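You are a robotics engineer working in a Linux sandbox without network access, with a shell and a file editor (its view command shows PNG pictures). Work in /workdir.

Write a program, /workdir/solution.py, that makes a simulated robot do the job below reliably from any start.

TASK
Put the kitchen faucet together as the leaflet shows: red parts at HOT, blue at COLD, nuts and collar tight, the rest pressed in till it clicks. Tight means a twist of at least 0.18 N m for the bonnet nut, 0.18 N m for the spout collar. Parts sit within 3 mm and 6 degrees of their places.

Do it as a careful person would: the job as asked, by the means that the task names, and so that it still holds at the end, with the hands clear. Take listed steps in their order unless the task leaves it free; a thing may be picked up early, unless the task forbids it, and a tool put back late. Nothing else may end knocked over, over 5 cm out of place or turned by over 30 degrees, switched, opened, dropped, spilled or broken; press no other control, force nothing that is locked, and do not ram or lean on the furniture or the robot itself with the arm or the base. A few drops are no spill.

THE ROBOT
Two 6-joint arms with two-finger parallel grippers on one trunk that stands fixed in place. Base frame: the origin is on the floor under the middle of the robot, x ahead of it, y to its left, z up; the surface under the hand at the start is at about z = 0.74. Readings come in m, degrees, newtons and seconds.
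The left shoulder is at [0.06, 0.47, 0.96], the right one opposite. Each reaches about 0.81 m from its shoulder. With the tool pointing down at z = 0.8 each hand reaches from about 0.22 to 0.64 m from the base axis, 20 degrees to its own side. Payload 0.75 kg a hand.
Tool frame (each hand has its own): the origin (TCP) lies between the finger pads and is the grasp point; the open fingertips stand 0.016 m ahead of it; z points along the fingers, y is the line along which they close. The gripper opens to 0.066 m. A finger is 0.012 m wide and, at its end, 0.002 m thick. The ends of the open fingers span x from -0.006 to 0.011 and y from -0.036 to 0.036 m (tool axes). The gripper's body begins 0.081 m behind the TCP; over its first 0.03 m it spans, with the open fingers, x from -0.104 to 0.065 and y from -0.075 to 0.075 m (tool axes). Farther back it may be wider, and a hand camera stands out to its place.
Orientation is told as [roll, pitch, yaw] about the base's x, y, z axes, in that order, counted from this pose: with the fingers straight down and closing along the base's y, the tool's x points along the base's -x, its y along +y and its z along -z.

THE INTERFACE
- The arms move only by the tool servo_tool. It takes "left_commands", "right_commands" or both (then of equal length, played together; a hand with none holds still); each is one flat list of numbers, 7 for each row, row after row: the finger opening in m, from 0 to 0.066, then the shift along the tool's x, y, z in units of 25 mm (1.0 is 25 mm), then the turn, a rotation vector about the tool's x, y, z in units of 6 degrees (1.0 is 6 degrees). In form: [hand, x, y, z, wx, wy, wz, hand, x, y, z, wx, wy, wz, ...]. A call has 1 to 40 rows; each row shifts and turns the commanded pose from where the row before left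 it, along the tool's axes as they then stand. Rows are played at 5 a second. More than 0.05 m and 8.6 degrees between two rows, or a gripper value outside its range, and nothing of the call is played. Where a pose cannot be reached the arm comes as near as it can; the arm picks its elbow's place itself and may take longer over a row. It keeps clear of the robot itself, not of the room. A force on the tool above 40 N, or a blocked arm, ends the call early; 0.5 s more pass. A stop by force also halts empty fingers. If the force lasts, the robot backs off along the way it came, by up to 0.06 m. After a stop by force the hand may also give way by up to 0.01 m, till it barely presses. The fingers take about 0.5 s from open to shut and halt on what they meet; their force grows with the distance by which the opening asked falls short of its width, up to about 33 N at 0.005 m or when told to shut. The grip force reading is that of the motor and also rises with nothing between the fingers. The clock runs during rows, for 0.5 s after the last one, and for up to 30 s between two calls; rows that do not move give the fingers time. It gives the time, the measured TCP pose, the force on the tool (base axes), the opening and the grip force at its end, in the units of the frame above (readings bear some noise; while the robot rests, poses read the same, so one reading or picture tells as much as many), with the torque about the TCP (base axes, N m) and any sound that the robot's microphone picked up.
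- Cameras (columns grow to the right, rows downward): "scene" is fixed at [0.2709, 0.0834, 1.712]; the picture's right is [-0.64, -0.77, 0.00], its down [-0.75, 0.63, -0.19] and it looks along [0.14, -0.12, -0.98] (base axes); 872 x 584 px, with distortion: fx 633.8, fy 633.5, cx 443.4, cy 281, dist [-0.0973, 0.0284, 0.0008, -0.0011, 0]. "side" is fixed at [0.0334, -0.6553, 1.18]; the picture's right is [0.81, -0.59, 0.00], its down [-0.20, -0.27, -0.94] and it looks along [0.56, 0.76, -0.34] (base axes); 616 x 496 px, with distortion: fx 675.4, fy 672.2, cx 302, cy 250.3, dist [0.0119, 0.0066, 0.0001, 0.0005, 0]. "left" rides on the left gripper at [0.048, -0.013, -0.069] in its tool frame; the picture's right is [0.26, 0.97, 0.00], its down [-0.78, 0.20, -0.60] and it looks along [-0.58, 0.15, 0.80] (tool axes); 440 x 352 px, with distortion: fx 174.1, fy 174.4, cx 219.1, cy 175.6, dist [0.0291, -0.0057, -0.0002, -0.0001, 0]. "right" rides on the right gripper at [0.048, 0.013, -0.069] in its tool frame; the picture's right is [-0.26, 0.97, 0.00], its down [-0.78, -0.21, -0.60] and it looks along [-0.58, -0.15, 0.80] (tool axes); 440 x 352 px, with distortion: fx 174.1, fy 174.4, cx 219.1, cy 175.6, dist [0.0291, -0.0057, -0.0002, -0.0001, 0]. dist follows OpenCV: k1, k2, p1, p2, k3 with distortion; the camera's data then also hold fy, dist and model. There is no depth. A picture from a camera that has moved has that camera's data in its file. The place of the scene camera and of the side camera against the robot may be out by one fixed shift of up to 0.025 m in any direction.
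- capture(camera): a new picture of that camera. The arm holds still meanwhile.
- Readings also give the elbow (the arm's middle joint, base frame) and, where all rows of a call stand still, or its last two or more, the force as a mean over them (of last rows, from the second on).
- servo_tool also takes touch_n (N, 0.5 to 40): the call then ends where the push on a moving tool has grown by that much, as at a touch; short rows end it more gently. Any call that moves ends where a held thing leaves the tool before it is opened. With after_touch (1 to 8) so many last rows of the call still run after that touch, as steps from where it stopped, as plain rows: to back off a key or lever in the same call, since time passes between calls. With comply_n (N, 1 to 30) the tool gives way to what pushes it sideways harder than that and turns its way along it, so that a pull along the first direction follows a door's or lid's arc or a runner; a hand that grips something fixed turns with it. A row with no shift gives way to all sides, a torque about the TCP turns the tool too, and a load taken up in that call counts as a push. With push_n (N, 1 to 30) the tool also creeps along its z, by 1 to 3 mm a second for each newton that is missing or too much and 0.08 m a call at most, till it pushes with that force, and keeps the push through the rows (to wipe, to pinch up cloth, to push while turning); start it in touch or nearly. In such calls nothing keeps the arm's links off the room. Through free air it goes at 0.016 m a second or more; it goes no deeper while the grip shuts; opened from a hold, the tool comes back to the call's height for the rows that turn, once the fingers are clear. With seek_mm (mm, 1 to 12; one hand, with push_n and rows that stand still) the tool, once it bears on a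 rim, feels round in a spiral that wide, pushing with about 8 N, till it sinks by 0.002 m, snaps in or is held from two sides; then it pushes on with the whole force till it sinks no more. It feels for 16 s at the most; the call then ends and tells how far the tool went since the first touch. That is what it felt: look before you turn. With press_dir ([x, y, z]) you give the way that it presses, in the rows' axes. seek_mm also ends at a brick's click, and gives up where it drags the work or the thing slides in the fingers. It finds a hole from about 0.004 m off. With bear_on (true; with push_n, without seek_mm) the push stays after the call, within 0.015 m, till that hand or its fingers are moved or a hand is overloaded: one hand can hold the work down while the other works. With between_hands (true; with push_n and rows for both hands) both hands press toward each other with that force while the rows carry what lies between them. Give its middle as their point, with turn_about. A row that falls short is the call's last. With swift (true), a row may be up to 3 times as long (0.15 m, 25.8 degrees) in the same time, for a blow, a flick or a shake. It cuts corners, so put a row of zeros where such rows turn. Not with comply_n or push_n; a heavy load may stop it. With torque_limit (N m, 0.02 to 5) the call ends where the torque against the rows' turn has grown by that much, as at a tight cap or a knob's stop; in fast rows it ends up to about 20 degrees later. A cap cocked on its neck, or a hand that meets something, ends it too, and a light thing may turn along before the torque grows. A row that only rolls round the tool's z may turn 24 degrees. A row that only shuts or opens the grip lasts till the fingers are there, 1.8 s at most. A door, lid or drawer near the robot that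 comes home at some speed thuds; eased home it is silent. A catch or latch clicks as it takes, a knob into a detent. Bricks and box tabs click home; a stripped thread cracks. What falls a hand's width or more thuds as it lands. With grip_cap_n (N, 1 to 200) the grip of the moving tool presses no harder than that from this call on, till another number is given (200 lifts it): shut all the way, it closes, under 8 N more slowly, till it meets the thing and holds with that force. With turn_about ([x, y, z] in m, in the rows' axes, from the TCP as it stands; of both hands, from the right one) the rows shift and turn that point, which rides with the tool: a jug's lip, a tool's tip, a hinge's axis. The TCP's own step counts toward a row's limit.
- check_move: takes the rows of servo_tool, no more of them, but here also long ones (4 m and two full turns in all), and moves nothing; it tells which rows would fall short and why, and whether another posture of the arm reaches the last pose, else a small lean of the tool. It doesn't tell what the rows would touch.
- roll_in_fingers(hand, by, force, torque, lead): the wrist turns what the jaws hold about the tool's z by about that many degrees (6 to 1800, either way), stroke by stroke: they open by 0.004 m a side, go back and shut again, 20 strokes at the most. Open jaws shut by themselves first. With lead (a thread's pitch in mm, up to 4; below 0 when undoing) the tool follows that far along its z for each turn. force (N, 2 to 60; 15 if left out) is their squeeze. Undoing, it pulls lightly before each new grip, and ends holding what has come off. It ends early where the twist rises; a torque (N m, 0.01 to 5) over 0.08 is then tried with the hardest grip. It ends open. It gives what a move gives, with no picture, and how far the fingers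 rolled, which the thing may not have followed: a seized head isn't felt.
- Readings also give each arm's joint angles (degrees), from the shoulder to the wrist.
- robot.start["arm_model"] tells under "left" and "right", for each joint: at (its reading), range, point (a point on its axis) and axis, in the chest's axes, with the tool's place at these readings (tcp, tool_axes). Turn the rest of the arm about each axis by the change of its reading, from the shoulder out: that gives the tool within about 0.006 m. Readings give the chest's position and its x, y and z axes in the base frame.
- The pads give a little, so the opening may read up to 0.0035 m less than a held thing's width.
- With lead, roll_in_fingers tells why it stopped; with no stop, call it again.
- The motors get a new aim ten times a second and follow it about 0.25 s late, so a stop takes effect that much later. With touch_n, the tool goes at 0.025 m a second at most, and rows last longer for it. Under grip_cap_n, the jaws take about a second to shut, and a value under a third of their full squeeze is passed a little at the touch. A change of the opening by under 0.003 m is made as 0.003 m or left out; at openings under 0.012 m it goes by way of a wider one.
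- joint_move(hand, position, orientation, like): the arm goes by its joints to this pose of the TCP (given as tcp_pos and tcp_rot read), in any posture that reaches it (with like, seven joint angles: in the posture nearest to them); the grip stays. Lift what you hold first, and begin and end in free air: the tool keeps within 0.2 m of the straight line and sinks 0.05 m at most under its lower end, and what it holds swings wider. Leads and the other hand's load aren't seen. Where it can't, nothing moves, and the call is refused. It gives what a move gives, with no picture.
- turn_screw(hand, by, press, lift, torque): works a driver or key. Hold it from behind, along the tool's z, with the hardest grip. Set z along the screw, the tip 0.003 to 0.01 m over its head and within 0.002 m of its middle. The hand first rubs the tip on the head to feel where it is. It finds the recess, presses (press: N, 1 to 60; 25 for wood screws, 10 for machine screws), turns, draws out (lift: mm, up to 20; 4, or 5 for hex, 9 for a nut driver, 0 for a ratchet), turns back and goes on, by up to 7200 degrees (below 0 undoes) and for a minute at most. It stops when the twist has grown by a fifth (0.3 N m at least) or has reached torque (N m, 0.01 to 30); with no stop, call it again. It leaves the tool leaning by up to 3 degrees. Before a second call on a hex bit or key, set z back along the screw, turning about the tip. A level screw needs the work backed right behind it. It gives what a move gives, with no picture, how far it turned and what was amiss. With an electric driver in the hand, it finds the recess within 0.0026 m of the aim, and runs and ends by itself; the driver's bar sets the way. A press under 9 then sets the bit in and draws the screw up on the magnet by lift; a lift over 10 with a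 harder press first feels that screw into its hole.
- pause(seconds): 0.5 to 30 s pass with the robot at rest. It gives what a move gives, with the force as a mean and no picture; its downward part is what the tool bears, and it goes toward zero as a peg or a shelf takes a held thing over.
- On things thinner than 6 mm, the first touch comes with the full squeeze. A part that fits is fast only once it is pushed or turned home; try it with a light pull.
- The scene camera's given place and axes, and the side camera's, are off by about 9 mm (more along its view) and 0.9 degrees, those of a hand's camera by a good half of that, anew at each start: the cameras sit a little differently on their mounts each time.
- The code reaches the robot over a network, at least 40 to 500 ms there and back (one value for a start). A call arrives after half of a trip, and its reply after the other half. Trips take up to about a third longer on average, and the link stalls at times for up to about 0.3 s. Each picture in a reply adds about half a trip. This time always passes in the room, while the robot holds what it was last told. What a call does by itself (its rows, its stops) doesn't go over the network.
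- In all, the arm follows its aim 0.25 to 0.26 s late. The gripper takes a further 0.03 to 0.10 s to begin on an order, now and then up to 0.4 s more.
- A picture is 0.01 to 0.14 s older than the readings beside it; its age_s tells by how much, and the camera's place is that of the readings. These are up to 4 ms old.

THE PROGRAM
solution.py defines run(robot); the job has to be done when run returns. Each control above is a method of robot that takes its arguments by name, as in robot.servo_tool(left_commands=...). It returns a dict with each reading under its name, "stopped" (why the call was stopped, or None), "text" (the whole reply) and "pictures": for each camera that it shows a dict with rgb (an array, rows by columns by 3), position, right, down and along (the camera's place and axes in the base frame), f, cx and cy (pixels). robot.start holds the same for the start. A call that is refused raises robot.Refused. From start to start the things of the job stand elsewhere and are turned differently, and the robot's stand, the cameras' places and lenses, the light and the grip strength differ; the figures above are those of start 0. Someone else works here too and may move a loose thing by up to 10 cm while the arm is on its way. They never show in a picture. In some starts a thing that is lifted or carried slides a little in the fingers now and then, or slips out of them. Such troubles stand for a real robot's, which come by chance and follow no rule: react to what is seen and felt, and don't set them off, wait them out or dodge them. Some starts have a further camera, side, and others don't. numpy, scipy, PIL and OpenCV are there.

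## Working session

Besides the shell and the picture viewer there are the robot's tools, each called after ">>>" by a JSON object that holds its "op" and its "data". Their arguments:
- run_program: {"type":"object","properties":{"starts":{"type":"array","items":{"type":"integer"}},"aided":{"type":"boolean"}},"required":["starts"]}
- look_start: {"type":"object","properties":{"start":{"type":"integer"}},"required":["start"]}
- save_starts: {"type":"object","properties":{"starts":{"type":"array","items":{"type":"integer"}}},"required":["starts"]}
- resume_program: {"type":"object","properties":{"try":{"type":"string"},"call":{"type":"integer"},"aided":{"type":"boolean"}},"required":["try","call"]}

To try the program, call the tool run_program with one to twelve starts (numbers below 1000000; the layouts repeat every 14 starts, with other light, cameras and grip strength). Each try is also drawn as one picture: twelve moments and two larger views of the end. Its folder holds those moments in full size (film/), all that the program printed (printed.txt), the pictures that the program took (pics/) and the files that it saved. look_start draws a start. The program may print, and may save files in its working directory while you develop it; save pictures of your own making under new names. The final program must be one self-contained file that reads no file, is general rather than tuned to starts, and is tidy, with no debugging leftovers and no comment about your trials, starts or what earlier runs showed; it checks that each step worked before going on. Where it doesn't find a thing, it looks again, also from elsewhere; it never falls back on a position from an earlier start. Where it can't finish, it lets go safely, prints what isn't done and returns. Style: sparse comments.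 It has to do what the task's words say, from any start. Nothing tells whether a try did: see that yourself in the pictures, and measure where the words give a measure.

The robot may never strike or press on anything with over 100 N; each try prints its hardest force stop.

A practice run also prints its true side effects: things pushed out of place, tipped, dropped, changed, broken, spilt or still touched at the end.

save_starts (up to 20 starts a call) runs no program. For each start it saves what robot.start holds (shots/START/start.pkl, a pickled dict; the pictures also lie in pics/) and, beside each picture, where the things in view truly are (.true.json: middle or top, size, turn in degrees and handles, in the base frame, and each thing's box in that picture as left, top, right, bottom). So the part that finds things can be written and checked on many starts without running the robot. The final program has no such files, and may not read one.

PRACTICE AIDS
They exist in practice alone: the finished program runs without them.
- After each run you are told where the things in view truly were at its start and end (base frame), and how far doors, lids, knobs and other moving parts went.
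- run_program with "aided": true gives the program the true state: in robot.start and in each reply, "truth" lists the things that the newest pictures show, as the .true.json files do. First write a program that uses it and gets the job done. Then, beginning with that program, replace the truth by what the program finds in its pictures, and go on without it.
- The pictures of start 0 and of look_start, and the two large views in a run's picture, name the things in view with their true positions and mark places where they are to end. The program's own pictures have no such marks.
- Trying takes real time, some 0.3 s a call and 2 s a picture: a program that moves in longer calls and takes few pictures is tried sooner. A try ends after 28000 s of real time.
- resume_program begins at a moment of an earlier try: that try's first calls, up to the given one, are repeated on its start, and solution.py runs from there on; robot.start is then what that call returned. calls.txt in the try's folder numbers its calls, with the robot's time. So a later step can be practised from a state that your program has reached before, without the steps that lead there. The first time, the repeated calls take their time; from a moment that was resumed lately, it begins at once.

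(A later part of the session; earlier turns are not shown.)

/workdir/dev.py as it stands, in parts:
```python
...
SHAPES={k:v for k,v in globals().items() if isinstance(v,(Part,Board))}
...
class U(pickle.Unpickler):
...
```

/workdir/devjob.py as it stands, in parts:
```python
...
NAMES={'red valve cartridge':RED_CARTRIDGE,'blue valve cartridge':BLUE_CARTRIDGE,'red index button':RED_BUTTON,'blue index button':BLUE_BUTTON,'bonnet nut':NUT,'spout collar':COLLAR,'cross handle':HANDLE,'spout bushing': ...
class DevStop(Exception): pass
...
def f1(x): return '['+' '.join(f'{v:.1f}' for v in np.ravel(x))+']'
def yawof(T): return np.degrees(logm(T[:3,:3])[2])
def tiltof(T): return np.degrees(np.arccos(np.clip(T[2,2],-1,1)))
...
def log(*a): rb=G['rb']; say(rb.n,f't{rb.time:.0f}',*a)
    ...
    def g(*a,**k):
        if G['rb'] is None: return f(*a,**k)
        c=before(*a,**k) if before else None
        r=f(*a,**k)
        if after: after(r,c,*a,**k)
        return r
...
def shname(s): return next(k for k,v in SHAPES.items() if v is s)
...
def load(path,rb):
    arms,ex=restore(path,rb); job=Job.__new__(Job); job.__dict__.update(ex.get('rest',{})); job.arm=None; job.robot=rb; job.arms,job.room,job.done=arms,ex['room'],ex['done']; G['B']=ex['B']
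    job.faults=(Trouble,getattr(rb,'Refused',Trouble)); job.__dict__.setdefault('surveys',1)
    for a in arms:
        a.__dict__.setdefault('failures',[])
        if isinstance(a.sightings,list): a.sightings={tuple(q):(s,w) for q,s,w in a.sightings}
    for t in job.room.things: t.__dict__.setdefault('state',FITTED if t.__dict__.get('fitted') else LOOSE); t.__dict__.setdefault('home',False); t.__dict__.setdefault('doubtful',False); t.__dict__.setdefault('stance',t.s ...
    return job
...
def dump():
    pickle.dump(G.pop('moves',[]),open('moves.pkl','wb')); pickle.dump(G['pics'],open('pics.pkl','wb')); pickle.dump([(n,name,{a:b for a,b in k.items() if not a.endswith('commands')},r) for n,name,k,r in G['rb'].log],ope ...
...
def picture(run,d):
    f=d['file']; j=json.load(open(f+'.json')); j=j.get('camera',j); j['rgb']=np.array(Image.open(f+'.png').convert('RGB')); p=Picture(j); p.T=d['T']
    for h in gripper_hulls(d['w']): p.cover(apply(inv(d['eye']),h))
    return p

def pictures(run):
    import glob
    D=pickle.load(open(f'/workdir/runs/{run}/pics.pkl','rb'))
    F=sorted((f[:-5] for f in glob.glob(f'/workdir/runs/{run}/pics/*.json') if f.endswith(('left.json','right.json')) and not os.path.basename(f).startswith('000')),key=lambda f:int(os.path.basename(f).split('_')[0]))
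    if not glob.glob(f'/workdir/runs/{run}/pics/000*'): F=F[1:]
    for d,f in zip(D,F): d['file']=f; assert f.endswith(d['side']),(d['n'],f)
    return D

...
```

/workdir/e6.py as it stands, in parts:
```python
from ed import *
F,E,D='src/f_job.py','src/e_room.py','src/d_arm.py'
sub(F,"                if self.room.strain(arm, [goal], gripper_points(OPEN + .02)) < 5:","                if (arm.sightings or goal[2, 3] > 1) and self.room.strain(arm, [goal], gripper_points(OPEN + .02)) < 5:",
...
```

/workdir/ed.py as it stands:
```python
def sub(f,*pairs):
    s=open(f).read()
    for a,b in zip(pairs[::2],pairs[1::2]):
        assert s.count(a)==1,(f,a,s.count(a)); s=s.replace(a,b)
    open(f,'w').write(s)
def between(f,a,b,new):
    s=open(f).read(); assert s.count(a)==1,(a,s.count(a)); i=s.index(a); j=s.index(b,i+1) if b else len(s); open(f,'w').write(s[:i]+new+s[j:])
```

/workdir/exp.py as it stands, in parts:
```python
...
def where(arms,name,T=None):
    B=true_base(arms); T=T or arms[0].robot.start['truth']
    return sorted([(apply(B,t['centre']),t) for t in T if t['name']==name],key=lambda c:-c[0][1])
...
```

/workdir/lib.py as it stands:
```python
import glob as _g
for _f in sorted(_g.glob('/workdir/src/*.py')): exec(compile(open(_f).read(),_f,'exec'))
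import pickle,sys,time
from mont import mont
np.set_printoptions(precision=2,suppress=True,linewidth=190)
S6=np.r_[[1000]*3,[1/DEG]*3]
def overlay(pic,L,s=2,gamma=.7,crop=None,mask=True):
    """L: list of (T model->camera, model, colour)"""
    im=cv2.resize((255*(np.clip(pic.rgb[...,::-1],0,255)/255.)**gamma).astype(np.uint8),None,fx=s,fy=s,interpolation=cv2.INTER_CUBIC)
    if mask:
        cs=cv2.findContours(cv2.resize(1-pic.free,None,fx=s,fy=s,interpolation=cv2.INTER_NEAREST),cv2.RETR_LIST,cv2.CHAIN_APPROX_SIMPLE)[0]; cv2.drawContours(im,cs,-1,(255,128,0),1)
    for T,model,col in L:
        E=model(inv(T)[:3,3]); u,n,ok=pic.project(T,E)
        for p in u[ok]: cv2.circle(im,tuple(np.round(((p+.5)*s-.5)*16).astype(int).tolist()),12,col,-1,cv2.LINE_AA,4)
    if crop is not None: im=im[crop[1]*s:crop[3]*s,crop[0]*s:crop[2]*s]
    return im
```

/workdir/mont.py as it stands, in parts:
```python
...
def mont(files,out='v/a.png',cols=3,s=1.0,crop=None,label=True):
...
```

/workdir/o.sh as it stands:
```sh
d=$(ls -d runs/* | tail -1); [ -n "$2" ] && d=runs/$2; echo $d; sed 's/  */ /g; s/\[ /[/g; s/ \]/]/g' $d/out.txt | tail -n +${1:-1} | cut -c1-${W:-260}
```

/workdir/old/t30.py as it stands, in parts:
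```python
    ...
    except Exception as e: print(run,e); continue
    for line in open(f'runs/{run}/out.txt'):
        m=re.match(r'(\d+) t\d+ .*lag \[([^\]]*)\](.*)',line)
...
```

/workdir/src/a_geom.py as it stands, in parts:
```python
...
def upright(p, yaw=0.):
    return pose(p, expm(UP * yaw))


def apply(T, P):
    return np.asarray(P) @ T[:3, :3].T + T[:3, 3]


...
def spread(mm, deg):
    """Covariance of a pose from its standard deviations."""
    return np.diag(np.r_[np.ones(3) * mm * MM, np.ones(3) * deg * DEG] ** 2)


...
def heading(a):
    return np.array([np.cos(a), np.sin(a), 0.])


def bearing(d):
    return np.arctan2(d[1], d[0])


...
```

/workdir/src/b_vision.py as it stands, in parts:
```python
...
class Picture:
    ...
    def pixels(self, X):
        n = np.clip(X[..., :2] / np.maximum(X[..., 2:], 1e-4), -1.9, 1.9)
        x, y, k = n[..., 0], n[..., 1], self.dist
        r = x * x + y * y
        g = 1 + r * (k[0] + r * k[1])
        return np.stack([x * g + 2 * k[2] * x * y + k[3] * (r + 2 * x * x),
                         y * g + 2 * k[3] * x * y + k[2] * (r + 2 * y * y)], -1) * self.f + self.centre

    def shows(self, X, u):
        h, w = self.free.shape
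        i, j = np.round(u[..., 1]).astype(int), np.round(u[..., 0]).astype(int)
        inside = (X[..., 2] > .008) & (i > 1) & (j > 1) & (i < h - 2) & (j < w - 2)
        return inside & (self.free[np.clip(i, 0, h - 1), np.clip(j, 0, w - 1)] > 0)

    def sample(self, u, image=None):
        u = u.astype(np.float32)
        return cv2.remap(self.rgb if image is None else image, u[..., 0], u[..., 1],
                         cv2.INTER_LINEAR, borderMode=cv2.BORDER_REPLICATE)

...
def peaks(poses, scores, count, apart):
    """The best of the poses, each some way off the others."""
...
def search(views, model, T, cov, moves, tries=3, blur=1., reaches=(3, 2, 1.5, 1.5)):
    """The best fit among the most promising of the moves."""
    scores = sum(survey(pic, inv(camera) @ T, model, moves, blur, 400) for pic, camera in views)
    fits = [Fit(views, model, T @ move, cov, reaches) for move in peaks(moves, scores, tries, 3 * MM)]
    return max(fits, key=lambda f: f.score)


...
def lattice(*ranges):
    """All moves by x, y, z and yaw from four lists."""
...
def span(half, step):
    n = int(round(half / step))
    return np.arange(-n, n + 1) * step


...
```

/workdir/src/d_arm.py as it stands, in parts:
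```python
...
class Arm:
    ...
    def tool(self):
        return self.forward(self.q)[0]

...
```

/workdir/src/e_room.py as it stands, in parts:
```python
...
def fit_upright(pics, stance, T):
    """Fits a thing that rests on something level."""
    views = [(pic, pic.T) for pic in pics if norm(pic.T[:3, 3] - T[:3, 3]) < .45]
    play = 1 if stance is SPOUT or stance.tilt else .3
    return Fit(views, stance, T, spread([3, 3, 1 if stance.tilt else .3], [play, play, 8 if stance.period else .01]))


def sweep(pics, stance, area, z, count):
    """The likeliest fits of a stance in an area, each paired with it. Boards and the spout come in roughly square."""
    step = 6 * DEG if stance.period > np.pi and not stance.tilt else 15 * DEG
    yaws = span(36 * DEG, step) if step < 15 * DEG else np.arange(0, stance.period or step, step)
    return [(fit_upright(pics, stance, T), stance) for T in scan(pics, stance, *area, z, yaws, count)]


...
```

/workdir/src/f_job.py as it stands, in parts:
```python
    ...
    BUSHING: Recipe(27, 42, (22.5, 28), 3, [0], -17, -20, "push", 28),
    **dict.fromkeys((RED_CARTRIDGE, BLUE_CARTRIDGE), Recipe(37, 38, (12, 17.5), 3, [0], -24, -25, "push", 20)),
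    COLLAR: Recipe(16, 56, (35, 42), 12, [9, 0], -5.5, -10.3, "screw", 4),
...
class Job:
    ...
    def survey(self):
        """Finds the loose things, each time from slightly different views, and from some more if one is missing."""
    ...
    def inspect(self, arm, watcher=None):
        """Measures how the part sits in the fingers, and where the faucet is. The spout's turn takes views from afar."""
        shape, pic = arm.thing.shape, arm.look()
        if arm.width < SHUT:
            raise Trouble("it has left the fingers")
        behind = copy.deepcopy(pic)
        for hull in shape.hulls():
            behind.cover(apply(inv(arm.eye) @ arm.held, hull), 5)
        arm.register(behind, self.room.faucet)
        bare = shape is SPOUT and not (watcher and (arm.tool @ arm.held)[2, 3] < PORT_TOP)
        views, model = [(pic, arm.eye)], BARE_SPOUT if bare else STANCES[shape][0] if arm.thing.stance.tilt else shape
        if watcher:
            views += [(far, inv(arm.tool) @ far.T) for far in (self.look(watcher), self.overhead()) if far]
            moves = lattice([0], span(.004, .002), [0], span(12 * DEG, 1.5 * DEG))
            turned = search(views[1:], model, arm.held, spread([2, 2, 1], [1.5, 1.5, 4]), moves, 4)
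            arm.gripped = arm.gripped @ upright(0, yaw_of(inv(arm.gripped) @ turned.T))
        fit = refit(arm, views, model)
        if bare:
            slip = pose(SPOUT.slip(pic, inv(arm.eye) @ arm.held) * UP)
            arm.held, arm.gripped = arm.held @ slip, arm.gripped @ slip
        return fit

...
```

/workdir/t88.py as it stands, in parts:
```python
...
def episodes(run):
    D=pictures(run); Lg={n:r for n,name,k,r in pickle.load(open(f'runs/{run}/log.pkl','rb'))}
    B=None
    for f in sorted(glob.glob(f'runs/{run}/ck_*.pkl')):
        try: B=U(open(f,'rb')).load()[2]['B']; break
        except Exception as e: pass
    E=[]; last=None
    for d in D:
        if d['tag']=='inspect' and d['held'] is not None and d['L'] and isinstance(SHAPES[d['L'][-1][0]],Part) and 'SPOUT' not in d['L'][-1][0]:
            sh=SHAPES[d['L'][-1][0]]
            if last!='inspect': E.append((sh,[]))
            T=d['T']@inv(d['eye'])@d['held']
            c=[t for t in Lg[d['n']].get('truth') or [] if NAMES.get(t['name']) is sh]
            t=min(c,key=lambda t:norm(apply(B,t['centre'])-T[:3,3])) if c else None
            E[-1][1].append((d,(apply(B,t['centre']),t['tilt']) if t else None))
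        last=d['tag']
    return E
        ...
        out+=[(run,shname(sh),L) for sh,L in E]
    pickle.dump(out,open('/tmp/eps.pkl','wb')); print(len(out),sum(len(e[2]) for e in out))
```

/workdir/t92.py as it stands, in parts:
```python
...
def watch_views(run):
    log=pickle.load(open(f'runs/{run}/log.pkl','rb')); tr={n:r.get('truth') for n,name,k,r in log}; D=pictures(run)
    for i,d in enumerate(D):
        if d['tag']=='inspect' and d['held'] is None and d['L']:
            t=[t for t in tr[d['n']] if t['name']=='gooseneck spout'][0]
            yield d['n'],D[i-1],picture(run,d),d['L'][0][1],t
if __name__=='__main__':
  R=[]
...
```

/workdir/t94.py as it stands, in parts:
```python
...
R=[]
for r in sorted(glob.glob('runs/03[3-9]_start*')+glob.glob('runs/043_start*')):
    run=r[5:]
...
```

```bash
cd /workdir && python - <<'E'
from ed import *
sub('src/f_job.py',
'''            moves = lattice([0], span(.004, .002), [0], span(12 * DEG, 1.5 * DEG))
            turned = search(views[1:], model, arm.held, spread([2, 2, 1], [1.5, 1.5, 4]), moves, 4)
''','''            moves = lattice([0], span(.004, .002), span(.006, .003), span(12 * DEG, 1.5 * DEG))
            turned = search(views[1:], model, arm.held, spread(2, [1.5, 1.5, 4]), moves, 12)
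''')
E
rm /tmp/sp.pkl
cat > t96.py <<'E'
from devjob import *
import types,lib
E=pickle.load(open('/tmp/eps.pkl','rb'))
def replay(ep,fn):
    run,name,L=ep; shape=SHAPES[name]; arm=types.SimpleNamespace(thing=types.SimpleNamespace(shape=shape),held=L[0][0]['held'],gripped=L[0][0]['held']); out=[]
    for d,t in L:
        pic=picture(run,d); tool=d['T']@inv(d['eye']); g=arm.gripped
        f=fn(arm,[(pic,d['eye'])],shape); T=tool@arm.held
        out.append((run,name,d['n'],tiltof(T),t[1] if t else np.nan,f1((t[0]-apply(T,shape.height/2*UP))*1000) if t else '',arm.gripped is not g,f.quality))
    return out
def work(a): 
    return replay(E[a[0]],FN[a[1]]) if tiltof(E[a[0]][2][0][0]['T']@inv(E[a[0]][2][0][0]['eye'])@E[a[0]][2][0][0]['held'])<25 else []
FN={'now':refit}
def report(name,show=4):
    import multiprocessing as mp
    with mp.Pool(2) as p: R=sum(p.map(work,[(i,name) for i in range(len(E))],8),[])
    e=np.array([abs(r[3]-r[4]) for r in R]); print(name,len(R),'>3',(e>3).sum(),'>5',(e>5).sum(),'>8',(e>8).sum(),'slid',sum(r[6] for r in R))
    for r in R:
        if abs(r[3]-r[4])>show: print('  ',r[0],r[1],r[2],f'est {r[3]:.0f} true {r[4]}',r[5],'SLID'*r[6],f'q {r[7]:.2f}')
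    return R
if __name__=='__main__': cv2.setNumThreads(1); report('now')
E
time OMP_NUM_THREADS=1 OPENBLAS_NUM_THREADS=1 python t96.py
```

```text
now 1597 >3 55 >5 23 >8 18 slid 112
   033_start74 HANDLE 805 est 0 true 13 [1.1 3.8 -0.8]  q 0.43
   035_start79 BUSHING 222 est 8 true 2 [-18.4 4.5 0.7] SLID q 0.38
   035_start79 BUSHING 363 est 9 true 1 [-15.7 3.0 -8.0] SLID q 0.52
   035_start79 BUSHING 436 est 1 true 5 [-13.3 9.2 -2.0]  q 0.41
   035_start80 HANDLE 894 est 0 true 11 [-0.3 2.2 -0.6]  q 0.50
   035_start83 BLUE_BUTTON 962 est 0 true 37 [-0.1 -1.4 -2.7] SLID q 0.69
   035_start83 BLUE_BUTTON 964 est 0 true 38 [0.7 -0.3 -2.9]  q 0.86
   039_start83 HANDLE 732 est 1 true 12 [2.7 2.7 -0.1]  q 0.57
   039_start83 HANDLE 734 est 0 true 12 [3.0 1.6 0.1]  q 0.48
   039_start91 BLUE_BUTTON 829 est 0 true 5 [1.2 -0.1 0.1]  q 0.97
   039_start91 BLUE_BUTTON 831 est 0 true 5 [0.5 -0.6 0.7]  q 0.89
   039_start94 HANDLE 653 est 0 true 5 [3.1 0.9 -1.0]  q 0.43
   039_start94 HANDLE 655 est 1 true 5 [2.7 3.3 -0.2]  q 0.52
   043_start100 HANDLE 1094 est 10 true 5 [-0.4 -0.8 -0.4] SLID q 0.52
   043_start100 HANDLE 1100 est 0 true 5 [-0.4 -0.4 -0.1]  q 0.55
   043_start106 BLUE_CARTRIDGE 155 est 1 true 5 [0.8 -0.3 -1.6]  q 0.61
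   043_start107 RED_CARTRIDGE 83 est 18 true 2 [-0.4 1.1 -0.6] SLID q 0.48
   043_start107 RED_CARTRIDGE 86 est 0 true 19 [-0.1 -1.4 -0.1]  q 0.43
   043_start107 RED_CARTRIDGE 92 est 1 true 20 [-0.4 -1.8 -0.5]  q 0.35
   043_start107 RED_CARTRIDGE 96 est 0 true 20 [0.2 -1.7 -0.4]  q 0.40
   043_start107 RED_CARTRIDGE 110 est 0 true 20 [0.0 -1.1 0.0]  q 0.48
   043_start107 RED_CARTRIDGE 116 est 0 true 20 [-0.2 -1.6 0.1]  q 0.41
   043_start107 RED_CARTRIDGE 121 est 0 true 20 [0.5 -2.1 -0.1]  q 0.42
   043_start107 RED_CARTRIDGE 128 est 0 true 20 [-0.1 -1.7 0.1]  q 0.39
   043_start107 RED_CARTRIDGE 133 est 1 true 20 [0.4 -2.3 0.5]  q 0.36
   043_start107 RED_CARTRIDGE 138 est 0 true 20 [0.2 -2.0 -0.5]  q 0.37
   043_start107 RED_CARTRIDGE 152 est 0 true 20 [0.6 -1.8 -0.7]  q 0.41
   043_start107 RED_CARTRIDGE 154 est 1 true 20 [0.5 -1.9 -0.1]  q 0.39
   043_start107 BLUE_CARTRIDGE 253 est 6 true 1 [0.6 0.7 -0.4] SLID q 0.70
   043_start107 BLUE_CARTRIDGE 258 est 6 true 1 [0.5 0.6 -1.3]  q 0.67
   043_start97 HANDLE 795 est 7 true 3 [-2.6 -3.0 2.6] SLID q 0.66
real	1m3.101s
user	1m55.295s
sys	0m5.058s
```

```bash
cd /workdir && W=420 sh o.sh 1 043_start101 | grep -v "way " | cut -d' ' -f1,3- | awk '$1>=95' | grep -v "push \|locate" | cut -c1-520 | head -70; cat t85.py
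```

```text
runs/043_start101
100 CHECK red cartridge reg[0.1 -0.0 -0.0] rise 0.2 q 0.63 yaw -0.0 | true-est [0.2 0.7 0.0] yaw 0 tilt 0
100 STEP 2 blue cartridge cpu 53
100 pick left blue cartridge [-48.1 236.4 744.4] az -27 lean 0 strain 0.0
114 grip l F[-4.3 2.5 2.3] Mz -0.04 w 14.4 27.0 
117 inspect reg[-0.1 0.6 0.4] q 0.62 s 42 d [0.3 -0.0 0.2 0.0 0.1 0.0] w 14.4 foot[-49.7 134.5 -52.4] tilt[0.3 -0.0] | true-est [-0.4 0.1 0.4] yaw 18 tilt 0
117 set_down [-180.0 7.4 740.0] tilt 0
119 inspect reg[-0.1 -0.3 0.2] q 0.68 s 45 d [-0.1 0.1 0.0 0.0 -0.1 -0.0] w 14.4 foot[-180.7 9.2 -66.0] tilt[0.3 0.2] | true-est [0.0 0.8 0.0] yaw -15 tilt 0
130 set down
130 pick right blue cartridge [-179.4 6.5 740.0] az 60 lean 28 strain 0.5
144 grip r F[0.1 -0.7 1.9] Mz 0.03 w 23.0 30.5 
146 TROUBLE blue cartridge: the blue cartridge isn't in its place
180 stock 16 pics: cartridge board [-32.7 242.1 740.4], spout board [-31.7 -214.9 740.0], spout [39.1 -186.9 742.1], bonnet nut [-184.8 195.6 740.2], bonnet nut [-101.1 23.0 740.2], spout collar [-90.8 88.1 740.3], cross handle [-194.8 -226.2 740.0], cross handle [-205.8 -78.8 740.1], blue cartridge [-180.0 7.5 740.0], red button [-2.3 252.1 753.0], blue button [40.7 266.5 753.0]
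180 TRUTH red valve cartridge [0.2 102.3 838.0] t0, blue valve cartridge [-179.7 8.0 768.0] t0, spout bushing [0.3 0.3 829.0] t0, bonnet nut [-185.0 196.0 749.0] t0, bonnet nut [-100.7 23.1 749.0] t0, cross handle [-205.5 -79.1 756.0] t0, cross handle [-195.3 -226.0 756.0] t0, red index button [-2.1 253.3 760.0] t0, blue index button [40.9 266.4 760.0] t0, spout collar [-90.8 88.1 752.0] t0, gooseneck spout [-16
187 EXAMINE blue cartridge 3 views -> tilt 0 [-180.5 7.6 740.0] | true-est [0.8 0.4 0.0] yaw -16 tilt 0
187 pick right blue cartridge [-180.5 7.6 740.0] az 75 lean 28 strain 0.7
196 grip r F[-1.5 -3.3 2.0] Mz 0.03 w 14.7 28.4 
199 inspect reg- q 0.65 s 68 d [-1.2 0.0 -0.4 -0.2 -0.0 0.1] w 14.7 foot[-179.9 9.2 -55.0] tilt[0.2 0.2] | true-est [0.2 -0.3 -0.0] yaw -16 tilt 0
200 STOP stopped in row 10 (right hand): the held thing left the tool; the commanded pose is now the measured one 
201 TROUBLE blue cartridge: stopped in row 10 (right hand): the held thing left the tool; the commanded pose is now the measured one
237 stock 16 pics: cartridge board [-32.6 242.0 740.8], spout board [-31.8 -214.8 740.4], spout [38.6 -186.2 742.0], bonnet nut [-100.3 24.0 740.3], bonnet nut [-184.9 195.7 740.4], spout collar [-90.8 88.0 740.5], cross handle [-195.0 -226.1 740.1], cross handle [-205.7 -78.8 740.2], red button [-2.0 251.8 753.0], blue button [40.8 265.7 753.1]
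237 TRUTH red valve cartridge [0.2 102.3 838.0] t0, blue valve cartridge [-151.6 -29.0 753.0] t84, spout bushing [0.3 0.3 829.0] t0, bonnet nut [-185.0 196.0 749.0] t0, bonnet nut [-100.7 24.1 749.0] t0, cross handle [-205.5 -79.1 756.0] t0, cross handle [-195.3 -226.0 756.0] t0, red index button [-2.1 253.3 760.0] t0, blue index button [40.9 266.4 760.0] t0, spout collar [-90.8 88.1 752.0] t0, gooseneck spout [
271 stock 32 pics: cartridge board [-32.6 242.0 740.5], spout board [-31.9 -215.0 740.4], spout [39.2 -186.8 742.0], bonnet nut [-184.8 195.7 740.4], bonnet nut [-100.3 24.0 740.3], spout collar [-90.7 88.1 740.5], cross handle [-194.8 -225.9 740.2], cross handle [-205.7 -78.9 740.0], red button [-2.1 252.0 753.0], blue button [40.8 266.1 753.1]
271 TRUTH red valve cartridge [0.2 102.3 838.0] t0, blue valve cartridge [-151.6 -29.0 753.0] t84, spout bushing [0.3 0.3 829.0] t0, bonnet nut [-185.0 196.0 749.0] t0, bonnet nut [-100.7 24.1 749.0] t0, cross handle [-205.5 -79.1 756.0] t0, cross handle [-195.3 -226.0 756.0] t0, red index button [-2.1 253.3 760.0] t0, blue index button [40.9 266.4 760.0] t0, spout collar [-90.8 88.1 752.0] t0, gooseneck spout [
271 TROUBLE blue cartridge: no blue cartridge in sight
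305 stock 16 pics: cartridge board [-32.8 242.0 740.4], spout board [-31.8 -214.8 740.2], spout [39.4 -186.4 742.1], bonnet nut [-100.4 23.9 740.1], bonnet nut [-185.1 195.7 740.2], spout collar [-90.9 88.0 740.5], cross handle [-194.8 -225.8 739.9], cross handle [-205.8 -78.7 739.9], blue cartridge [-151.9 -1.1 749.9] TILT 84, red button [-2.4 252.0 753.0], blue button [41.1 266.4 753.0]
305 TRUTH red valve cartridge [0.2 102.3 838.0] t0, blue valve cartridge [-151.6 -29.0 753.0] t84, spout bushing [0.3 0.3 829.0] t0, bonnet nut [-185.0 196.0 749.0] t0, bonnet nut [-100.7 24.1 749.0] t0, cross handle [-205.5 -79.1 756.0] t0, cross handle [-195.3 -226.0 756.0] t0, red index button [-2.1 253.3 760.0] t0, blue index button [40.9 266.4 760.0] t0, spout collar [-90.8 88.1 752.0] t0, gooseneck spout [
311 EXAMINE blue cartridge 3 views -> tilt 84 [-152.3 -1.2 749.8] | true-est [0.7 -27.8 -15.8] yaw 74 tilt 84
311 pick right blue cartridge [-152.3 -1.2 749.8] az 92 lean 30 strain 5.2
319 grip r F[-2.4 -3.7 2.4] Mz -0.01 w 23.0 29.2 
321 TROUBLE blue cartridge: the blue cartridge isn't in its place
355 stock 16 pics: cartridge board [-32.7 241.5 740.8], spout board [-32.0 -214.7 740.4], spout [38.7 -186.3 742.0], bonnet nut [-100.3 23.9 740.3], bonnet nut [-184.9 195.5 740.2], spout collar [-90.7 87.9 740.3], cross handle [-205.7 -78.4 740.3], cross handle [-194.8 -225.8 740.2], red button [-1.6 251.6 753.0], blue button [41.5 265.4 753.0]
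355 TRUTH red valve cartridge [0.2 102.3 838.0] t0, blue valve cartridge [-150.6 -28.0 752.0] t84, spout bushing [0.3 0.3 829.0] t0, bonnet nut [-185.0 196.0 749.0] t0, bonnet nut [-100.7 24.1 749.0] t0, cross handle [-205.5 -79.1 756.0] t0, cross handle [-195.3 -226.0 756.0] t0, red index button [-2.1 253.3 760.0] t0, blue index button [40.9 266.4 760.0] t0, spout collar [-90.8 88.1 752.0] t0, gooseneck spout [
355 GAVE UP dev: enough surveys
FINAL bushing | true-est [0.3 0.3 0.0] yaw -39 tilt 0
FINAL cartridge | true-est [0.2 0.7 0.0] yaw 0 tilt 0
FINAL cartridge | true-est [-150.6 73.6 -76.0] yaw 71 tilt 84
FINAL collar | true-est [-90.8 88.1 -84.7] yaw 23 tilt 0
FINAL nut | true-est [-100.7 -77.5 -85.0] yaw 3 tilt 0
FINAL nut | true-est [-100.7 125.7 -85.0] yaw 3 tilt 0
FINAL | true-est [39.6 -186.8 -67.0] yaw 8 tilt 1
FINAL handle | true-est [-205.5 -180.7 -109.7] yaw 37 tilt 0
FINAL handle | true-est [-205.5 22.5 -109.7] yaw 37 tilt 0
FINAL button | true-est [-2.1 151.7 -124.3] yaw 18 tilt 0
FINAL button | true-est [40.9 368.0 -124.3] yaw 18 tilt 0
359 END done 2 cpu 548
from devjob import *
run='041_start93'; D=pictures(run)
for ns in ((826,828,830),(739,741,743,744,740,742)):
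    P=[picture(run,d) for d in D if d['n'] in ns]
    f,st=likeliest(P,STANCES[HANDLE],np.array([-.171,0]) if ns[0]>800 else np.array([-.15,-.11])); print(len(P),st.tilt/DEG,f.quality,f.support,f1(f.T[:3,3]*1000))
P=[picture(run,d) for d in D if 836<d['n']<=871]; print(len(P))
for st in STANCES[HANDLE]:
    print(round(st.tilt/DEG),[(f1(f.T[:2,3]*1000),round(f.quality,2),round(f.support)) for f,_ in sweep(P,st,BENCH,TABLE,4)])
```

```bash
cd /workdir && sed -i 's/Recipe(37, 38, (12, 17.5)/Recipe(37.5, 38, (12, 17.5)/' src/f_job.py && cat > t97.py <<'E'
from devjob import *
run='043_start101'; D=pictures(run); ims=[]
st=STANCES[BLUE_CARTRIDGE][1]
for a,b in ((203,237),(237,271),(271,305),(321,355)):
    P=[picture(run,d) for d in D if a<d['n']<=b]; print(len(P))
    print([(f1(f.T[:2,3]*1000),round(yawof(f.T)),round(f.quality,2),round(f.support)) for f,_ in sweep(P,st,BENCH,TABLE,5)])
    T=upright([-.1516,-.029,TABLE],-90*DEG); f=fit_upright(P,st,T); print('  at truth',f1(f.T[:3,3]*1000),round(yawof(f.T)),round(f.quality,2),round(f.support))
    print('  per view',[(round(g.quality,2),round(g.support),round(Fit([(p,p.T)],st,f.T,spread(1.5,.5)).quality,2)) for p in P for g in [Fit([(p,p.T)],st,f.T,spread(.01,.01),(1.5,))] if g.support])
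    if a==203:
        for p in P:
            X=apply(inv(p.T),[f.T[:3,3]]); u=p.pixels(X)
            if p.shows(X,u)[0]:
                u=u[0].astype(int); c=[np.clip(u[0]-45,0,350),np.clip(u[1]-45,0,262)]; c+=[c[0]+90,c[1]+90]
                ims.append(overlay(p,[(inv(p.T)@f.T,st,(0,255,0))],4,crop=c))
mont(ims,cols=5)
E
rm -f v/*.png; python t97.py
```

```text
16
[('[-151.5 -12.1]', -177, np.float64(0.29), 563), ('[-88.2 96.3]', 73, np.float64(0.25), 515), ('[-154.9 -12.5]', 3, np.float64(0.34), 632), ('[-155.6 -31.8]', -3, np.float64(0.3), 547), ('[-91.1 97.9]', 105, np.float64(0.27), 567)]
  at truth [-151.4 -28.9 739.7] -89 0.57 966
  per view [(np.float64(0.53), 107, np.float64(0.54)), (np.float64(0.58), 102, np.float64(0.55)), (np.float64(0.5), 93, np.float64(0.51)), (np.float64(0.51), 109, np.float64(0.56)), (np.float64(0.48), 87, np.float64(0.48)), (np.float64(0.64), 127, np.float64(0.63)), (np.float64(0.63), 124, np.float64(0.66)), (np.float64(0.38), 16, np.float64(0.45)), (np.float64(0.63), 122, np.float64(0.62)), (np.float64(0.66), 152, np.float64(0.64)), (np.float64(0.7), 34, np.float64(0.81))]
16
[('[-152.0 -12.4]', -178, np.float64(0.25), 371), ('[-46.9 245.1]', 77, np.float64(0.19), 282), ('[-151.3 -29.0]', -89, np.float64(0.59), 924), ('[-155.5 -31.9]', -4, np.float64(0.31), 519), ('[-60.2 191.2]', 109, np.float64(0.2), 379)]
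  at truth [-151.3 -29.1 739.7] -89 0.6 925
  per view [(np.float64(0.5), 100, np.float64(0.49)), (np.float64(0.56), 99, np.float64(0.59)), (np.float64(0.52), 92, np.float64(0.52)), (np.float64(0.56), 118, np.float64(0.53)), (np.float64(0.59), 115, np.float64(0.6)), (np.float64(0.69), 134, np.float64(0.73)), (np.float64(0.71), 141, np.float64(0.7)), (np.float64(0.62), 124, np.float64(0.59))]
16
[('[-84.1 95.3]', 60, np.float64(0.29), 670), ('[51.3 276.5]', -84, np.float64(0.28), 202), ('[-151.3 -29.0]', -89, np.float64(0.57), 992), ('[-151.5 -12.4]', -179, np.float64(0.25), 468), ('[55.1 267.9]', 121, np.float64(0.26), 222)]
  at truth [-151.2 -29.0 739.8] -89 0.57 996
  per view [(np.float64(0.57), 114, np.float64(0.58)), (np.float64(0.67), 118, np.float64(0.65)), (np.float64(0.79), 18, np.float64(0.75)), (np.float64(0.5), 91, np.float64(0.51)), (np.float64(0.57), 129, np.float64(0.59)), (np.float64(0.47), 85, np.float64(0.48)), (np.float64(0.64), 124, np.float64(0.66)), (np.float64(0.58), 111, np.float64(0.65)), (np.float64(0.13), 2, np.float64(0.13)), (np.float64(0.67), 132, np.float64(0.66)), (np.float64(0.6), 140, np.float64(0.61)), (np.float64(0.56), 50, np.float64(0.54))]
16
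[('[-151.3 -11.4]', -177, np.float64(0.25), 475), ('[-155.3 -29.0]', 3, np.float64(0.27), 542), ('[40.0 352.0]', 150, 0.0, 0), ('[-84.1 95.4]', 58, np.float64(0.26), 543), ('[-150.2 -27.8]', -88, np.float64(0.58), 1038)]
  at truth [-150.2 -27.8 739.3] -88 0.58 1042
  per view [(np.float64(0.52), 106, np.float64(0.53)), (np.float64(0.63), 112, np.float64(0.64)), (np.float64(0.54), 66, np.float64(0.54)), (np.float64(0.49), 88, np.float64(0.52)), (np.float64(0.57), 129, np.float64(0.61)), (np.float64(0.56), 84, np.float64(0.56)), (np.float64(0.58), 115, np.float64(0.59)), (np.float64(0.61), 119, np.float64(0.63)), (np.float64(0.58), 60, np.float64(0.65)), (np.float64(0.66), 129, np.float64(0.67)), (np.float64(0.67), 152, np.float64(0.63))]
```

View /workdir/v/a.png

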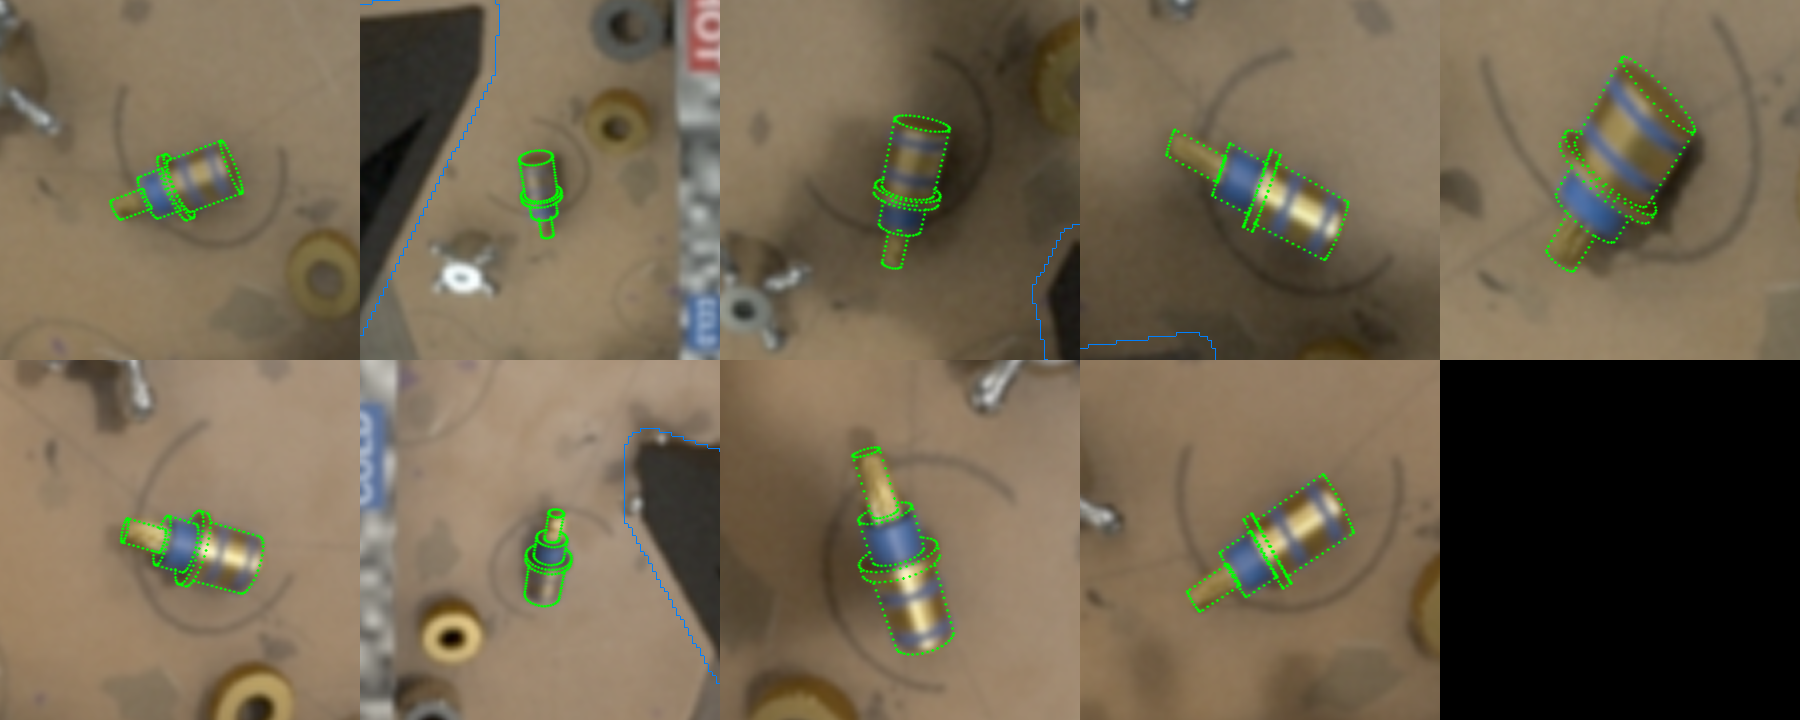

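```bash
cd /workdir && cat > t98.py <<'E'
from devjob import *
import glob,lib
def rounds(run):
    """survey picture sets with truth of toppled things"""
    D=pictures(run); Lg=pickle.load(open(f'runs/{run}/log.pkl','rb')); B=U(open(sorted(glob.glob(f'runs/{run}/ck_*.pkl'))[0],'rb')).load()[2]['B']
    for l in open(f'runs/{run}/out.txt'):
        w=l.split()
        if len(w)>3 and w[2]=='stock':
            n=int(w[0]); P=[d for d in D if d['n']<=n and d['tag']==''][-16:]
            seen={(t['name'],tuple(t['centre'][:2])):t for m,_,_,r in Lg if P[0]['n']<=m<=n for t in r.get('truth') or []}
            for t in seen.values():
                if t['name'] in NAMES and t['tilt']>20 and t['centre'][2]>.7 and NAMES[t['name']] in STANCES: yield run,n,P,shname(NAMES[t['name']]),t['tilt'],apply(B,t['centre'])
if __name__=='__main__':
    out=[]
    for r in sorted(glob.glob('runs/03[3-9]_start*')+glob.glob('runs/04*_start*')):
        try: out+=list(rounds(r[5:]))
        except Exception as e: print(r,repr(e)[:60])
    pickle.dump(out,open('/tmp/top.pkl','wb'))
    for o in out: print(o[0],o[1],o[3],o[4],f1(o[5]*1000))
E
python t98.py
```

```text
035_start83 933 BLUE_BUTTON 32 [-136.5 1.5 748.0]
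035_start83 933 BLUE_BUTTON 39 [-137.5 0.5 748.0]
035_start83 1001 BLUE_BUTTON 37 [-137.5 0.5 787.0]
035_start83 1001 BLUE_BUTTON 39 [-138.5 0.5 748.0]
035_start83 1001 BLUE_BUTTON 40 [-137.5 1.5 748.0]
035_start83 1001 BLUE_BUTTON 38 [-140.5 1.5 748.0]
035_start83 1001 BLUE_BUTTON 38 [-137.5 2.5 749.0]
035_start83 1001 BLUE_BUTTON 38 [-136.5 1.5 768.0]
035_start83 1001 BLUE_BUTTON 37 [-165.4 -96.6 752.0]
035_start83 1001 BLUE_BUTTON 37 [-165.4 -95.6 753.0]
035_start83 1001 BLUE_BUTTON 40 [-167.4 -95.6 748.0]
035_start83 1001 BLUE_BUTTON 39 [-167.4 -96.6 748.0]
035_start83 1001 BLUE_BUTTON 40 [-166.4 -95.6 748.0]
035_start83 1001 BLUE_BUTTON 40 [-166.4 -94.6 748.0]
035_start83 1001 BLUE_BUTTON 39 [-165.4 -94.6 748.0]
035_start83 1049 BLUE_BUTTON 40 [-166.4 -94.6 748.0]
035_start83 1049 BLUE_BUTTON 40 [-165.4 -94.6 748.0]
035_start83 1049 BLUE_BUTTON 91 [-163.4 -95.6 750.0]
035_start83 1049 BLUE_BUTTON 91 [-164.4 -95.6 750.0]
035_start83 1049 BLUE_BUTTON 90 [-163.4 -93.6 750.0]
036_start83 933 BLUE_BUTTON 39 [-137.5 0.5 748.0]
039_start83 871 BLUE_BUTTON 180 [-177.5 47.8 748.0]
039_start83 871 BLUE_BUTTON 180 [-175.5 56.8 748.0]
039_start83 899 BLUE_BUTTON 180 [-175.5 56.8 748.0]
039_start83 956 BLUE_BUTTON 180 [-175.5 56.8 788.0]
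039_start83 956 BLUE_BUTTON 139 [-167.3 -94.2 752.0]
039_start83 956 BLUE_BUTTON 139 [-166.3 -93.2 761.0]
039_start83 956 BLUE_BUTTON 139 [-166.3 -95.2 759.0]
039_start83 956 BLUE_BUTTON 139 [-167.3 -93.2 754.0]
039_start83 956 BLUE_BUTTON 180 [-166.3 -103.2 748.0]
039_start83 990 BLUE_BUTTON 180 [-166.3 -103.2 748.0]
039_start83 990 BLUE_BUTTON 180 [-162.3 -109.2 748.0]
039_start83 1025 BLUE_BUTTON 180 [-162.3 -109.2 748.0]
039_start83 1025 BLUE_BUTTON 180 [-162.3 -107.2 748.0]
039_start93 740 HANDLE 56 [-132.4 -83.1 760.0]
039_start93 937 HANDLE 56 [-132.4 -83.1 760.0]
039_start93 937 HANDLE 56 [-132.4 -78.1 760.0]
039_start93 937 HANDLE 56 [-128.4 -73.1 760.0]
039_start93 937 HANDLE 26 [-156.4 -86.1 775.0]
039_start93 937 HANDLE 56 [-80.4 -59.0 760.0]
039_start93 937 HANDLE 21 [-161.4 -90.1 759.0]
039_start93 937 HANDLE 21 [-161.4 -92.1 759.0]
039_start93 937 HANDLE 45 [-162.4 -92.1 760.0]
039_start93 937 HANDLE 56 [-162.4 -84.1 760.0]
039_start93 971 HANDLE 56 [-80.4 -59.0 760.0]
039_start93 971 HANDLE 56 [-162.4 -84.1 760.0]
039_start93 971 HANDLE 56 [-80.4 -60.0 760.0]
039_start93 997 HANDLE 56 [-80.4 -60.0 760.0]
039_start93 997 HANDLE 56 [-162.4 -84.1 760.0]
039_start93 1015 HANDLE 56 [-80.4 -60.0 760.0]
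039_start93 1015 HANDLE 56 [-162.4 -84.1 760.0]
039_start93 1037 HANDLE 56 [-80.4 -60.0 760.0]
039_start93 1037 HANDLE 56 [-162.4 -84.1 760.0]
040_start83 871 BLUE_BUTTON 180 [-175.5 56.8 748.0]
041_start93 737 HANDLE 56 [-148.3 -113.1 760.0]
041_start93 788 HANDLE 56 [-146.3 -113.1 760.0]
041_start93 871 HANDLE 45 [-170.5 -5.1 760.0]
041_start93 905 HANDLE 45 [-170.5 -5.1 760.0]
041_start93 1137 HANDLE 45 [-170.5 -5.1 760.0]
041_start93 1137 BLUE_BUTTON 39 [-198.5 -29.2 748.0]
042_start93 911 HANDLE 56 [-165.5 -33.1 760.0]
043_start101 237 BLUE_CARTRIDGE 84 [-151.6 -29.0 753.0]
043_start101 271 BLUE_CARTRIDGE 84 [-151.6 -29.0 753.0]
043_start101 305 BLUE_CARTRIDGE 84 [-151.6 -29.0 753.0]
043_start101 355 BLUE_CARTRIDGE 84 [-150.6 -28.0 752.0]
043_start105 856 BLUE_BUTTON 180 [-175.7 2.7 748.0]
043_start99 893 BLUE_BUTTON 39 [-89.8 -3.1 748.0]
```

```bash
cd /workdir && cat > t99.py <<'E'
from devjob import *
import lib
O=pickle.load(open('/tmp/top.pkl','rb'))
keep={('035_start83',933,39),('035_start83',1049,91),('039_start83',899,180),('039_start83',1025,180),('039_start93',740,56),('039_start93',1037,56),('041_start93',737,56),('041_start93',871,45),('041_start93',905,45),('042_start93',911,56),('043_start101',237,84),('043_start101',271,84),('043_start101',305,84),('043_start101',355,84),('043_start105',856,180),('043_start99',893,39)}
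done=set()
def scan2(pics, model, low, high, z, yaws, count, most=48, blur=1.5):
    poses, scores, tile = [], [], .064
    shifts = lattice(*[np.arange(-.03, .031, .004)] * 2, [0], [0])
    for x, y in itertools.product(*(np.arange(a + tile / 2, b + tile / 2, tile) for a, b in zip(low, high))):
        near = []
        for pic in pics:
            X = apply(inv(pic.T), shifts[::51, :3, 3] + [x, y, z])
            if (pic.shows(X, pic.pixels(X)) & (norm(X, axis=1) < .5)).any():
                near.append(pic)
        for yaw in yaws if near else []:
            T, moves = upright([x, y, z], yaw), upright([0, 0, 0], -yaw) @ shifts @ upright([0, 0, 0], yaw)
            poses.append(T @ moves)
            scores.append(sum(survey(pic, inv(pic.T) @ T, model, moves, blur, most) for pic in near) / np.sqrt(len(near) + 1))
    return list(peaks(np.concatenate(poses), np.concatenate(scores), count, .02)) if poses else []
for run,n,P,name,tilt,c in O:
    if (run,n,tilt) not in keep or (run,n) in done: continue
    done.add((run,n)); P=[picture(run,d) for d in P]; sh=SHAPES[name]
    st=min(STANCES[sh],key=lambda s:abs(s.tilt/DEG-tilt)); yaws=np.arange(0,st.period or .1,15*DEG); t0=time.process_time()
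    Ts=scan2(P,st,*BENCH,TABLE,yaws,30); t1=time.process_time(); F=[fit_upright(P,st,T) for T in Ts]
    print(run,n,name,tilt,f'{t1-t0:.0f}s {time.process_time()-t1:.0f}s',[(i,round(float(f.quality),2)) for i,f in enumerate(F) if norm((f.T[:3,3]-c)[:2])<.008],'false',sorted([(round(float(f.quality),2),int(f.support)) for f in F if norm((f.T[:3,3]-c)[:2])>.02])[-3:],flush=True)
E
time python t99.py
```

```text
035_start83 933 BLUE_BUTTON 39 30s 2s [(0, 0.68), (1, 0.67), (2, 0.53), (3, 0.49), (4, 0.65), (5, 0.48), (6, 0.5), (7, 0.49), (8, 0.5), (9, 0.46), (10, 0.46), (11, 0.44)] false [(0.22, 49), (0.22, 64), (0.22, 65)]
035_start83 1049 BLUE_BUTTON 91 37s 3s [(0, 0.37), (1, 0.34), (2, 0.46), (3, 0.33), (4, 0.42), (5, 0.46), (6, 0.36), (7, 0.36), (8, 0.35), (9, 0.28), (10, 0.32)] false [(0.23, 176), (0.24, 51), (0.25, 183)]
039_start83 899 BLUE_BUTTON 180 2s 2s [(0, 0.61)] false [(0.25, 262), (0.26, 24), (0.27, 279)]
039_start83 1025 BLUE_BUTTON 180 2s 2s [(0, 0.49)] false [(0.26, 193), (0.26, 222), (0.32, 159)]
039_start93 740 HANDLE 56 48s 4s [(0, 0.46), (5, 0.32), (11, 0.29), (14, 0.31), (17, 0.3), (24, 0.33)] false [(0.34, 712), (0.34, 755), (0.35, 813)]
039_start93 1037 HANDLE 56 49s 3s [(1, 0.45), (11, 0.33)] false [(0.33, 276), (0.39, 804), (0.44, 950)]
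041_start93 737 HANDLE 56 49s 4s [(0, 0.46), (6, 0.3), (24, 0.32), (27, 0.3), (29, 0.27)] false [(0.33, 747), (0.34, 796), (0.35, 737)]
041_start93 871 HANDLE 45 48s 4s [(16, 0.29)] false [(0.32, 794), (0.33, 751), (0.34, 820)]
041_start93 905 HANDLE 45 50s 4s [(10, 0.33), (25, 0.31)] false [(0.33, 686), (0.35, 732), (0.35, 746)]
042_start93 911 HANDLE 56 33s 2s [(0, 0.48), (12, 0.34), (13, 0.28)] false [(0.37, 561), (0.4, 499), (0.41, 539)]
043_start101 237 BLUE_CARTRIDGE 84 51s 4s [(3, 0.3), (5, 0.22), (14, 0.35), (26, 0.3)] false [(0.28, 591), (0.28, 593), (0.29, 133)]
043_start101 271 BLUE_CARTRIDGE 84 46s 4s [(2, 0.59), (3, 0.31), (27, 0.2)] false [(0.26, 537), (0.27, 309), (0.27, 340)]
043_start101 305 BLUE_CARTRIDGE 84 53s 4s [(2, 0.57)] false [(0.28, 632), (0.28, 647), (0.29, 670)]
Still running in the background as job /tmp/bash_jobs.1000/d18c5c853201 (pid 7194).
```

```bash
cd /workdir && kill -- -$(cat /tmp/bash_jobs.1000/d18c5c853201/pid) 2>/dev/null; cat > t100.py <<'E'
from devjob import *
run='043_start101'; D=pictures(run); st=STANCES[BLUE_CARTRIDGE][1]; ims=[]
for d in D:
    if 305<d['n']<=319:
        p=picture(run,d); f=Fit([(p,p.T)],st,upright([-.1516,-.029,TABLE],-90*DEG),spread([3,3,1],[1,1,8])); T=f.T@st.rest; eye=apply(inv(T),p.T[:3,3]); o=heading(bearing(eye))
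        z=np.arange(0,.056,.00025); r=np.where(z<.025,.01,np.where(z<.028,.01245,np.where(z<.04,.0082,.0039)))
        X=apply(inv(p.T)@T,o*r[:,None]+z[:,None]*UP); v=p.sample(p.pixels(X)[None])[0]; b=(v[:,2]-v[:,0])/(v.mean(1)+10); g=np.gradient(b)
        print(d['n'],d['tag'],round(f.quality,2),[(float(round(z[i]*1000,1)),int(g[i]*100)) for i in range(1,len(g)-1) if abs(g[i])>.03 and abs(g[i])>=abs(g[i-1]) and abs(g[i])>abs(g[i+1])])
        u=p.pixels(apply(inv(p.T),[f.T[:3,3]]))[0].astype(int); c=[np.clip(u[0]-70,0,300),np.clip(u[1]-80,0,212)]; c+=[c[0]+140,c[1]+140]
        ims.append(overlay(p,[(inv(p.T)@f.T,st,(0,255,0))],3,crop=c))
mont(ims,cols=3)
E
rm -f v/*.png; python t100.py
```

```text
307 examine 0.52 [(1.2, 6), (4.5, 13), (6.5, -12), (8.5, -3), (17.2, 14), (19.5, -15), (27.5, 8), (29.2, 14), (38.8, -13), (39.8, 11), (40.2, -11)]
309 examine 0.62 [(3.5, 7), (4.2, 7), (6.5, -8), (7.2, -8), (17.0, 10), (19.8, -9), (28.0, 53), (39.8, -52)]
311 examine 0.56 [(3.0, 7), (4.0, 8), (7.2, -9), (8.0, -9), (16.5, 10), (17.0, 10), (20.5, -11), (28.0, 58), (40.0, -70)]
313 locate 0.69 [(0.2, 3), (1.8, 3), (7.5, -4), (8.2, -4), (9.8, -3), (13.2, 3), (14.8, 5), (15.5, 4), (20.2, -4), (21.2, -4), (22.8, -3), (24.8, 25), (25.8, -4), (28.0, 55), (29.5, 3), (40.0, -69)]
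315 locate 0.68 [(7.0, -3), (7.8, -3), (8.8, -3), (9.2, -3), (14.5, 3), (15.5, 3), (19.8, -3), (20.8, -3), (21.5, -3), (24.8, 25), (26.0, -3), (28.0, 47), (40.0, -56), (41.0, -3)]
317 locate 0.79 [(7.5, -3), (9.0, -3), (28.0, 51), (40.0, -60)]
```

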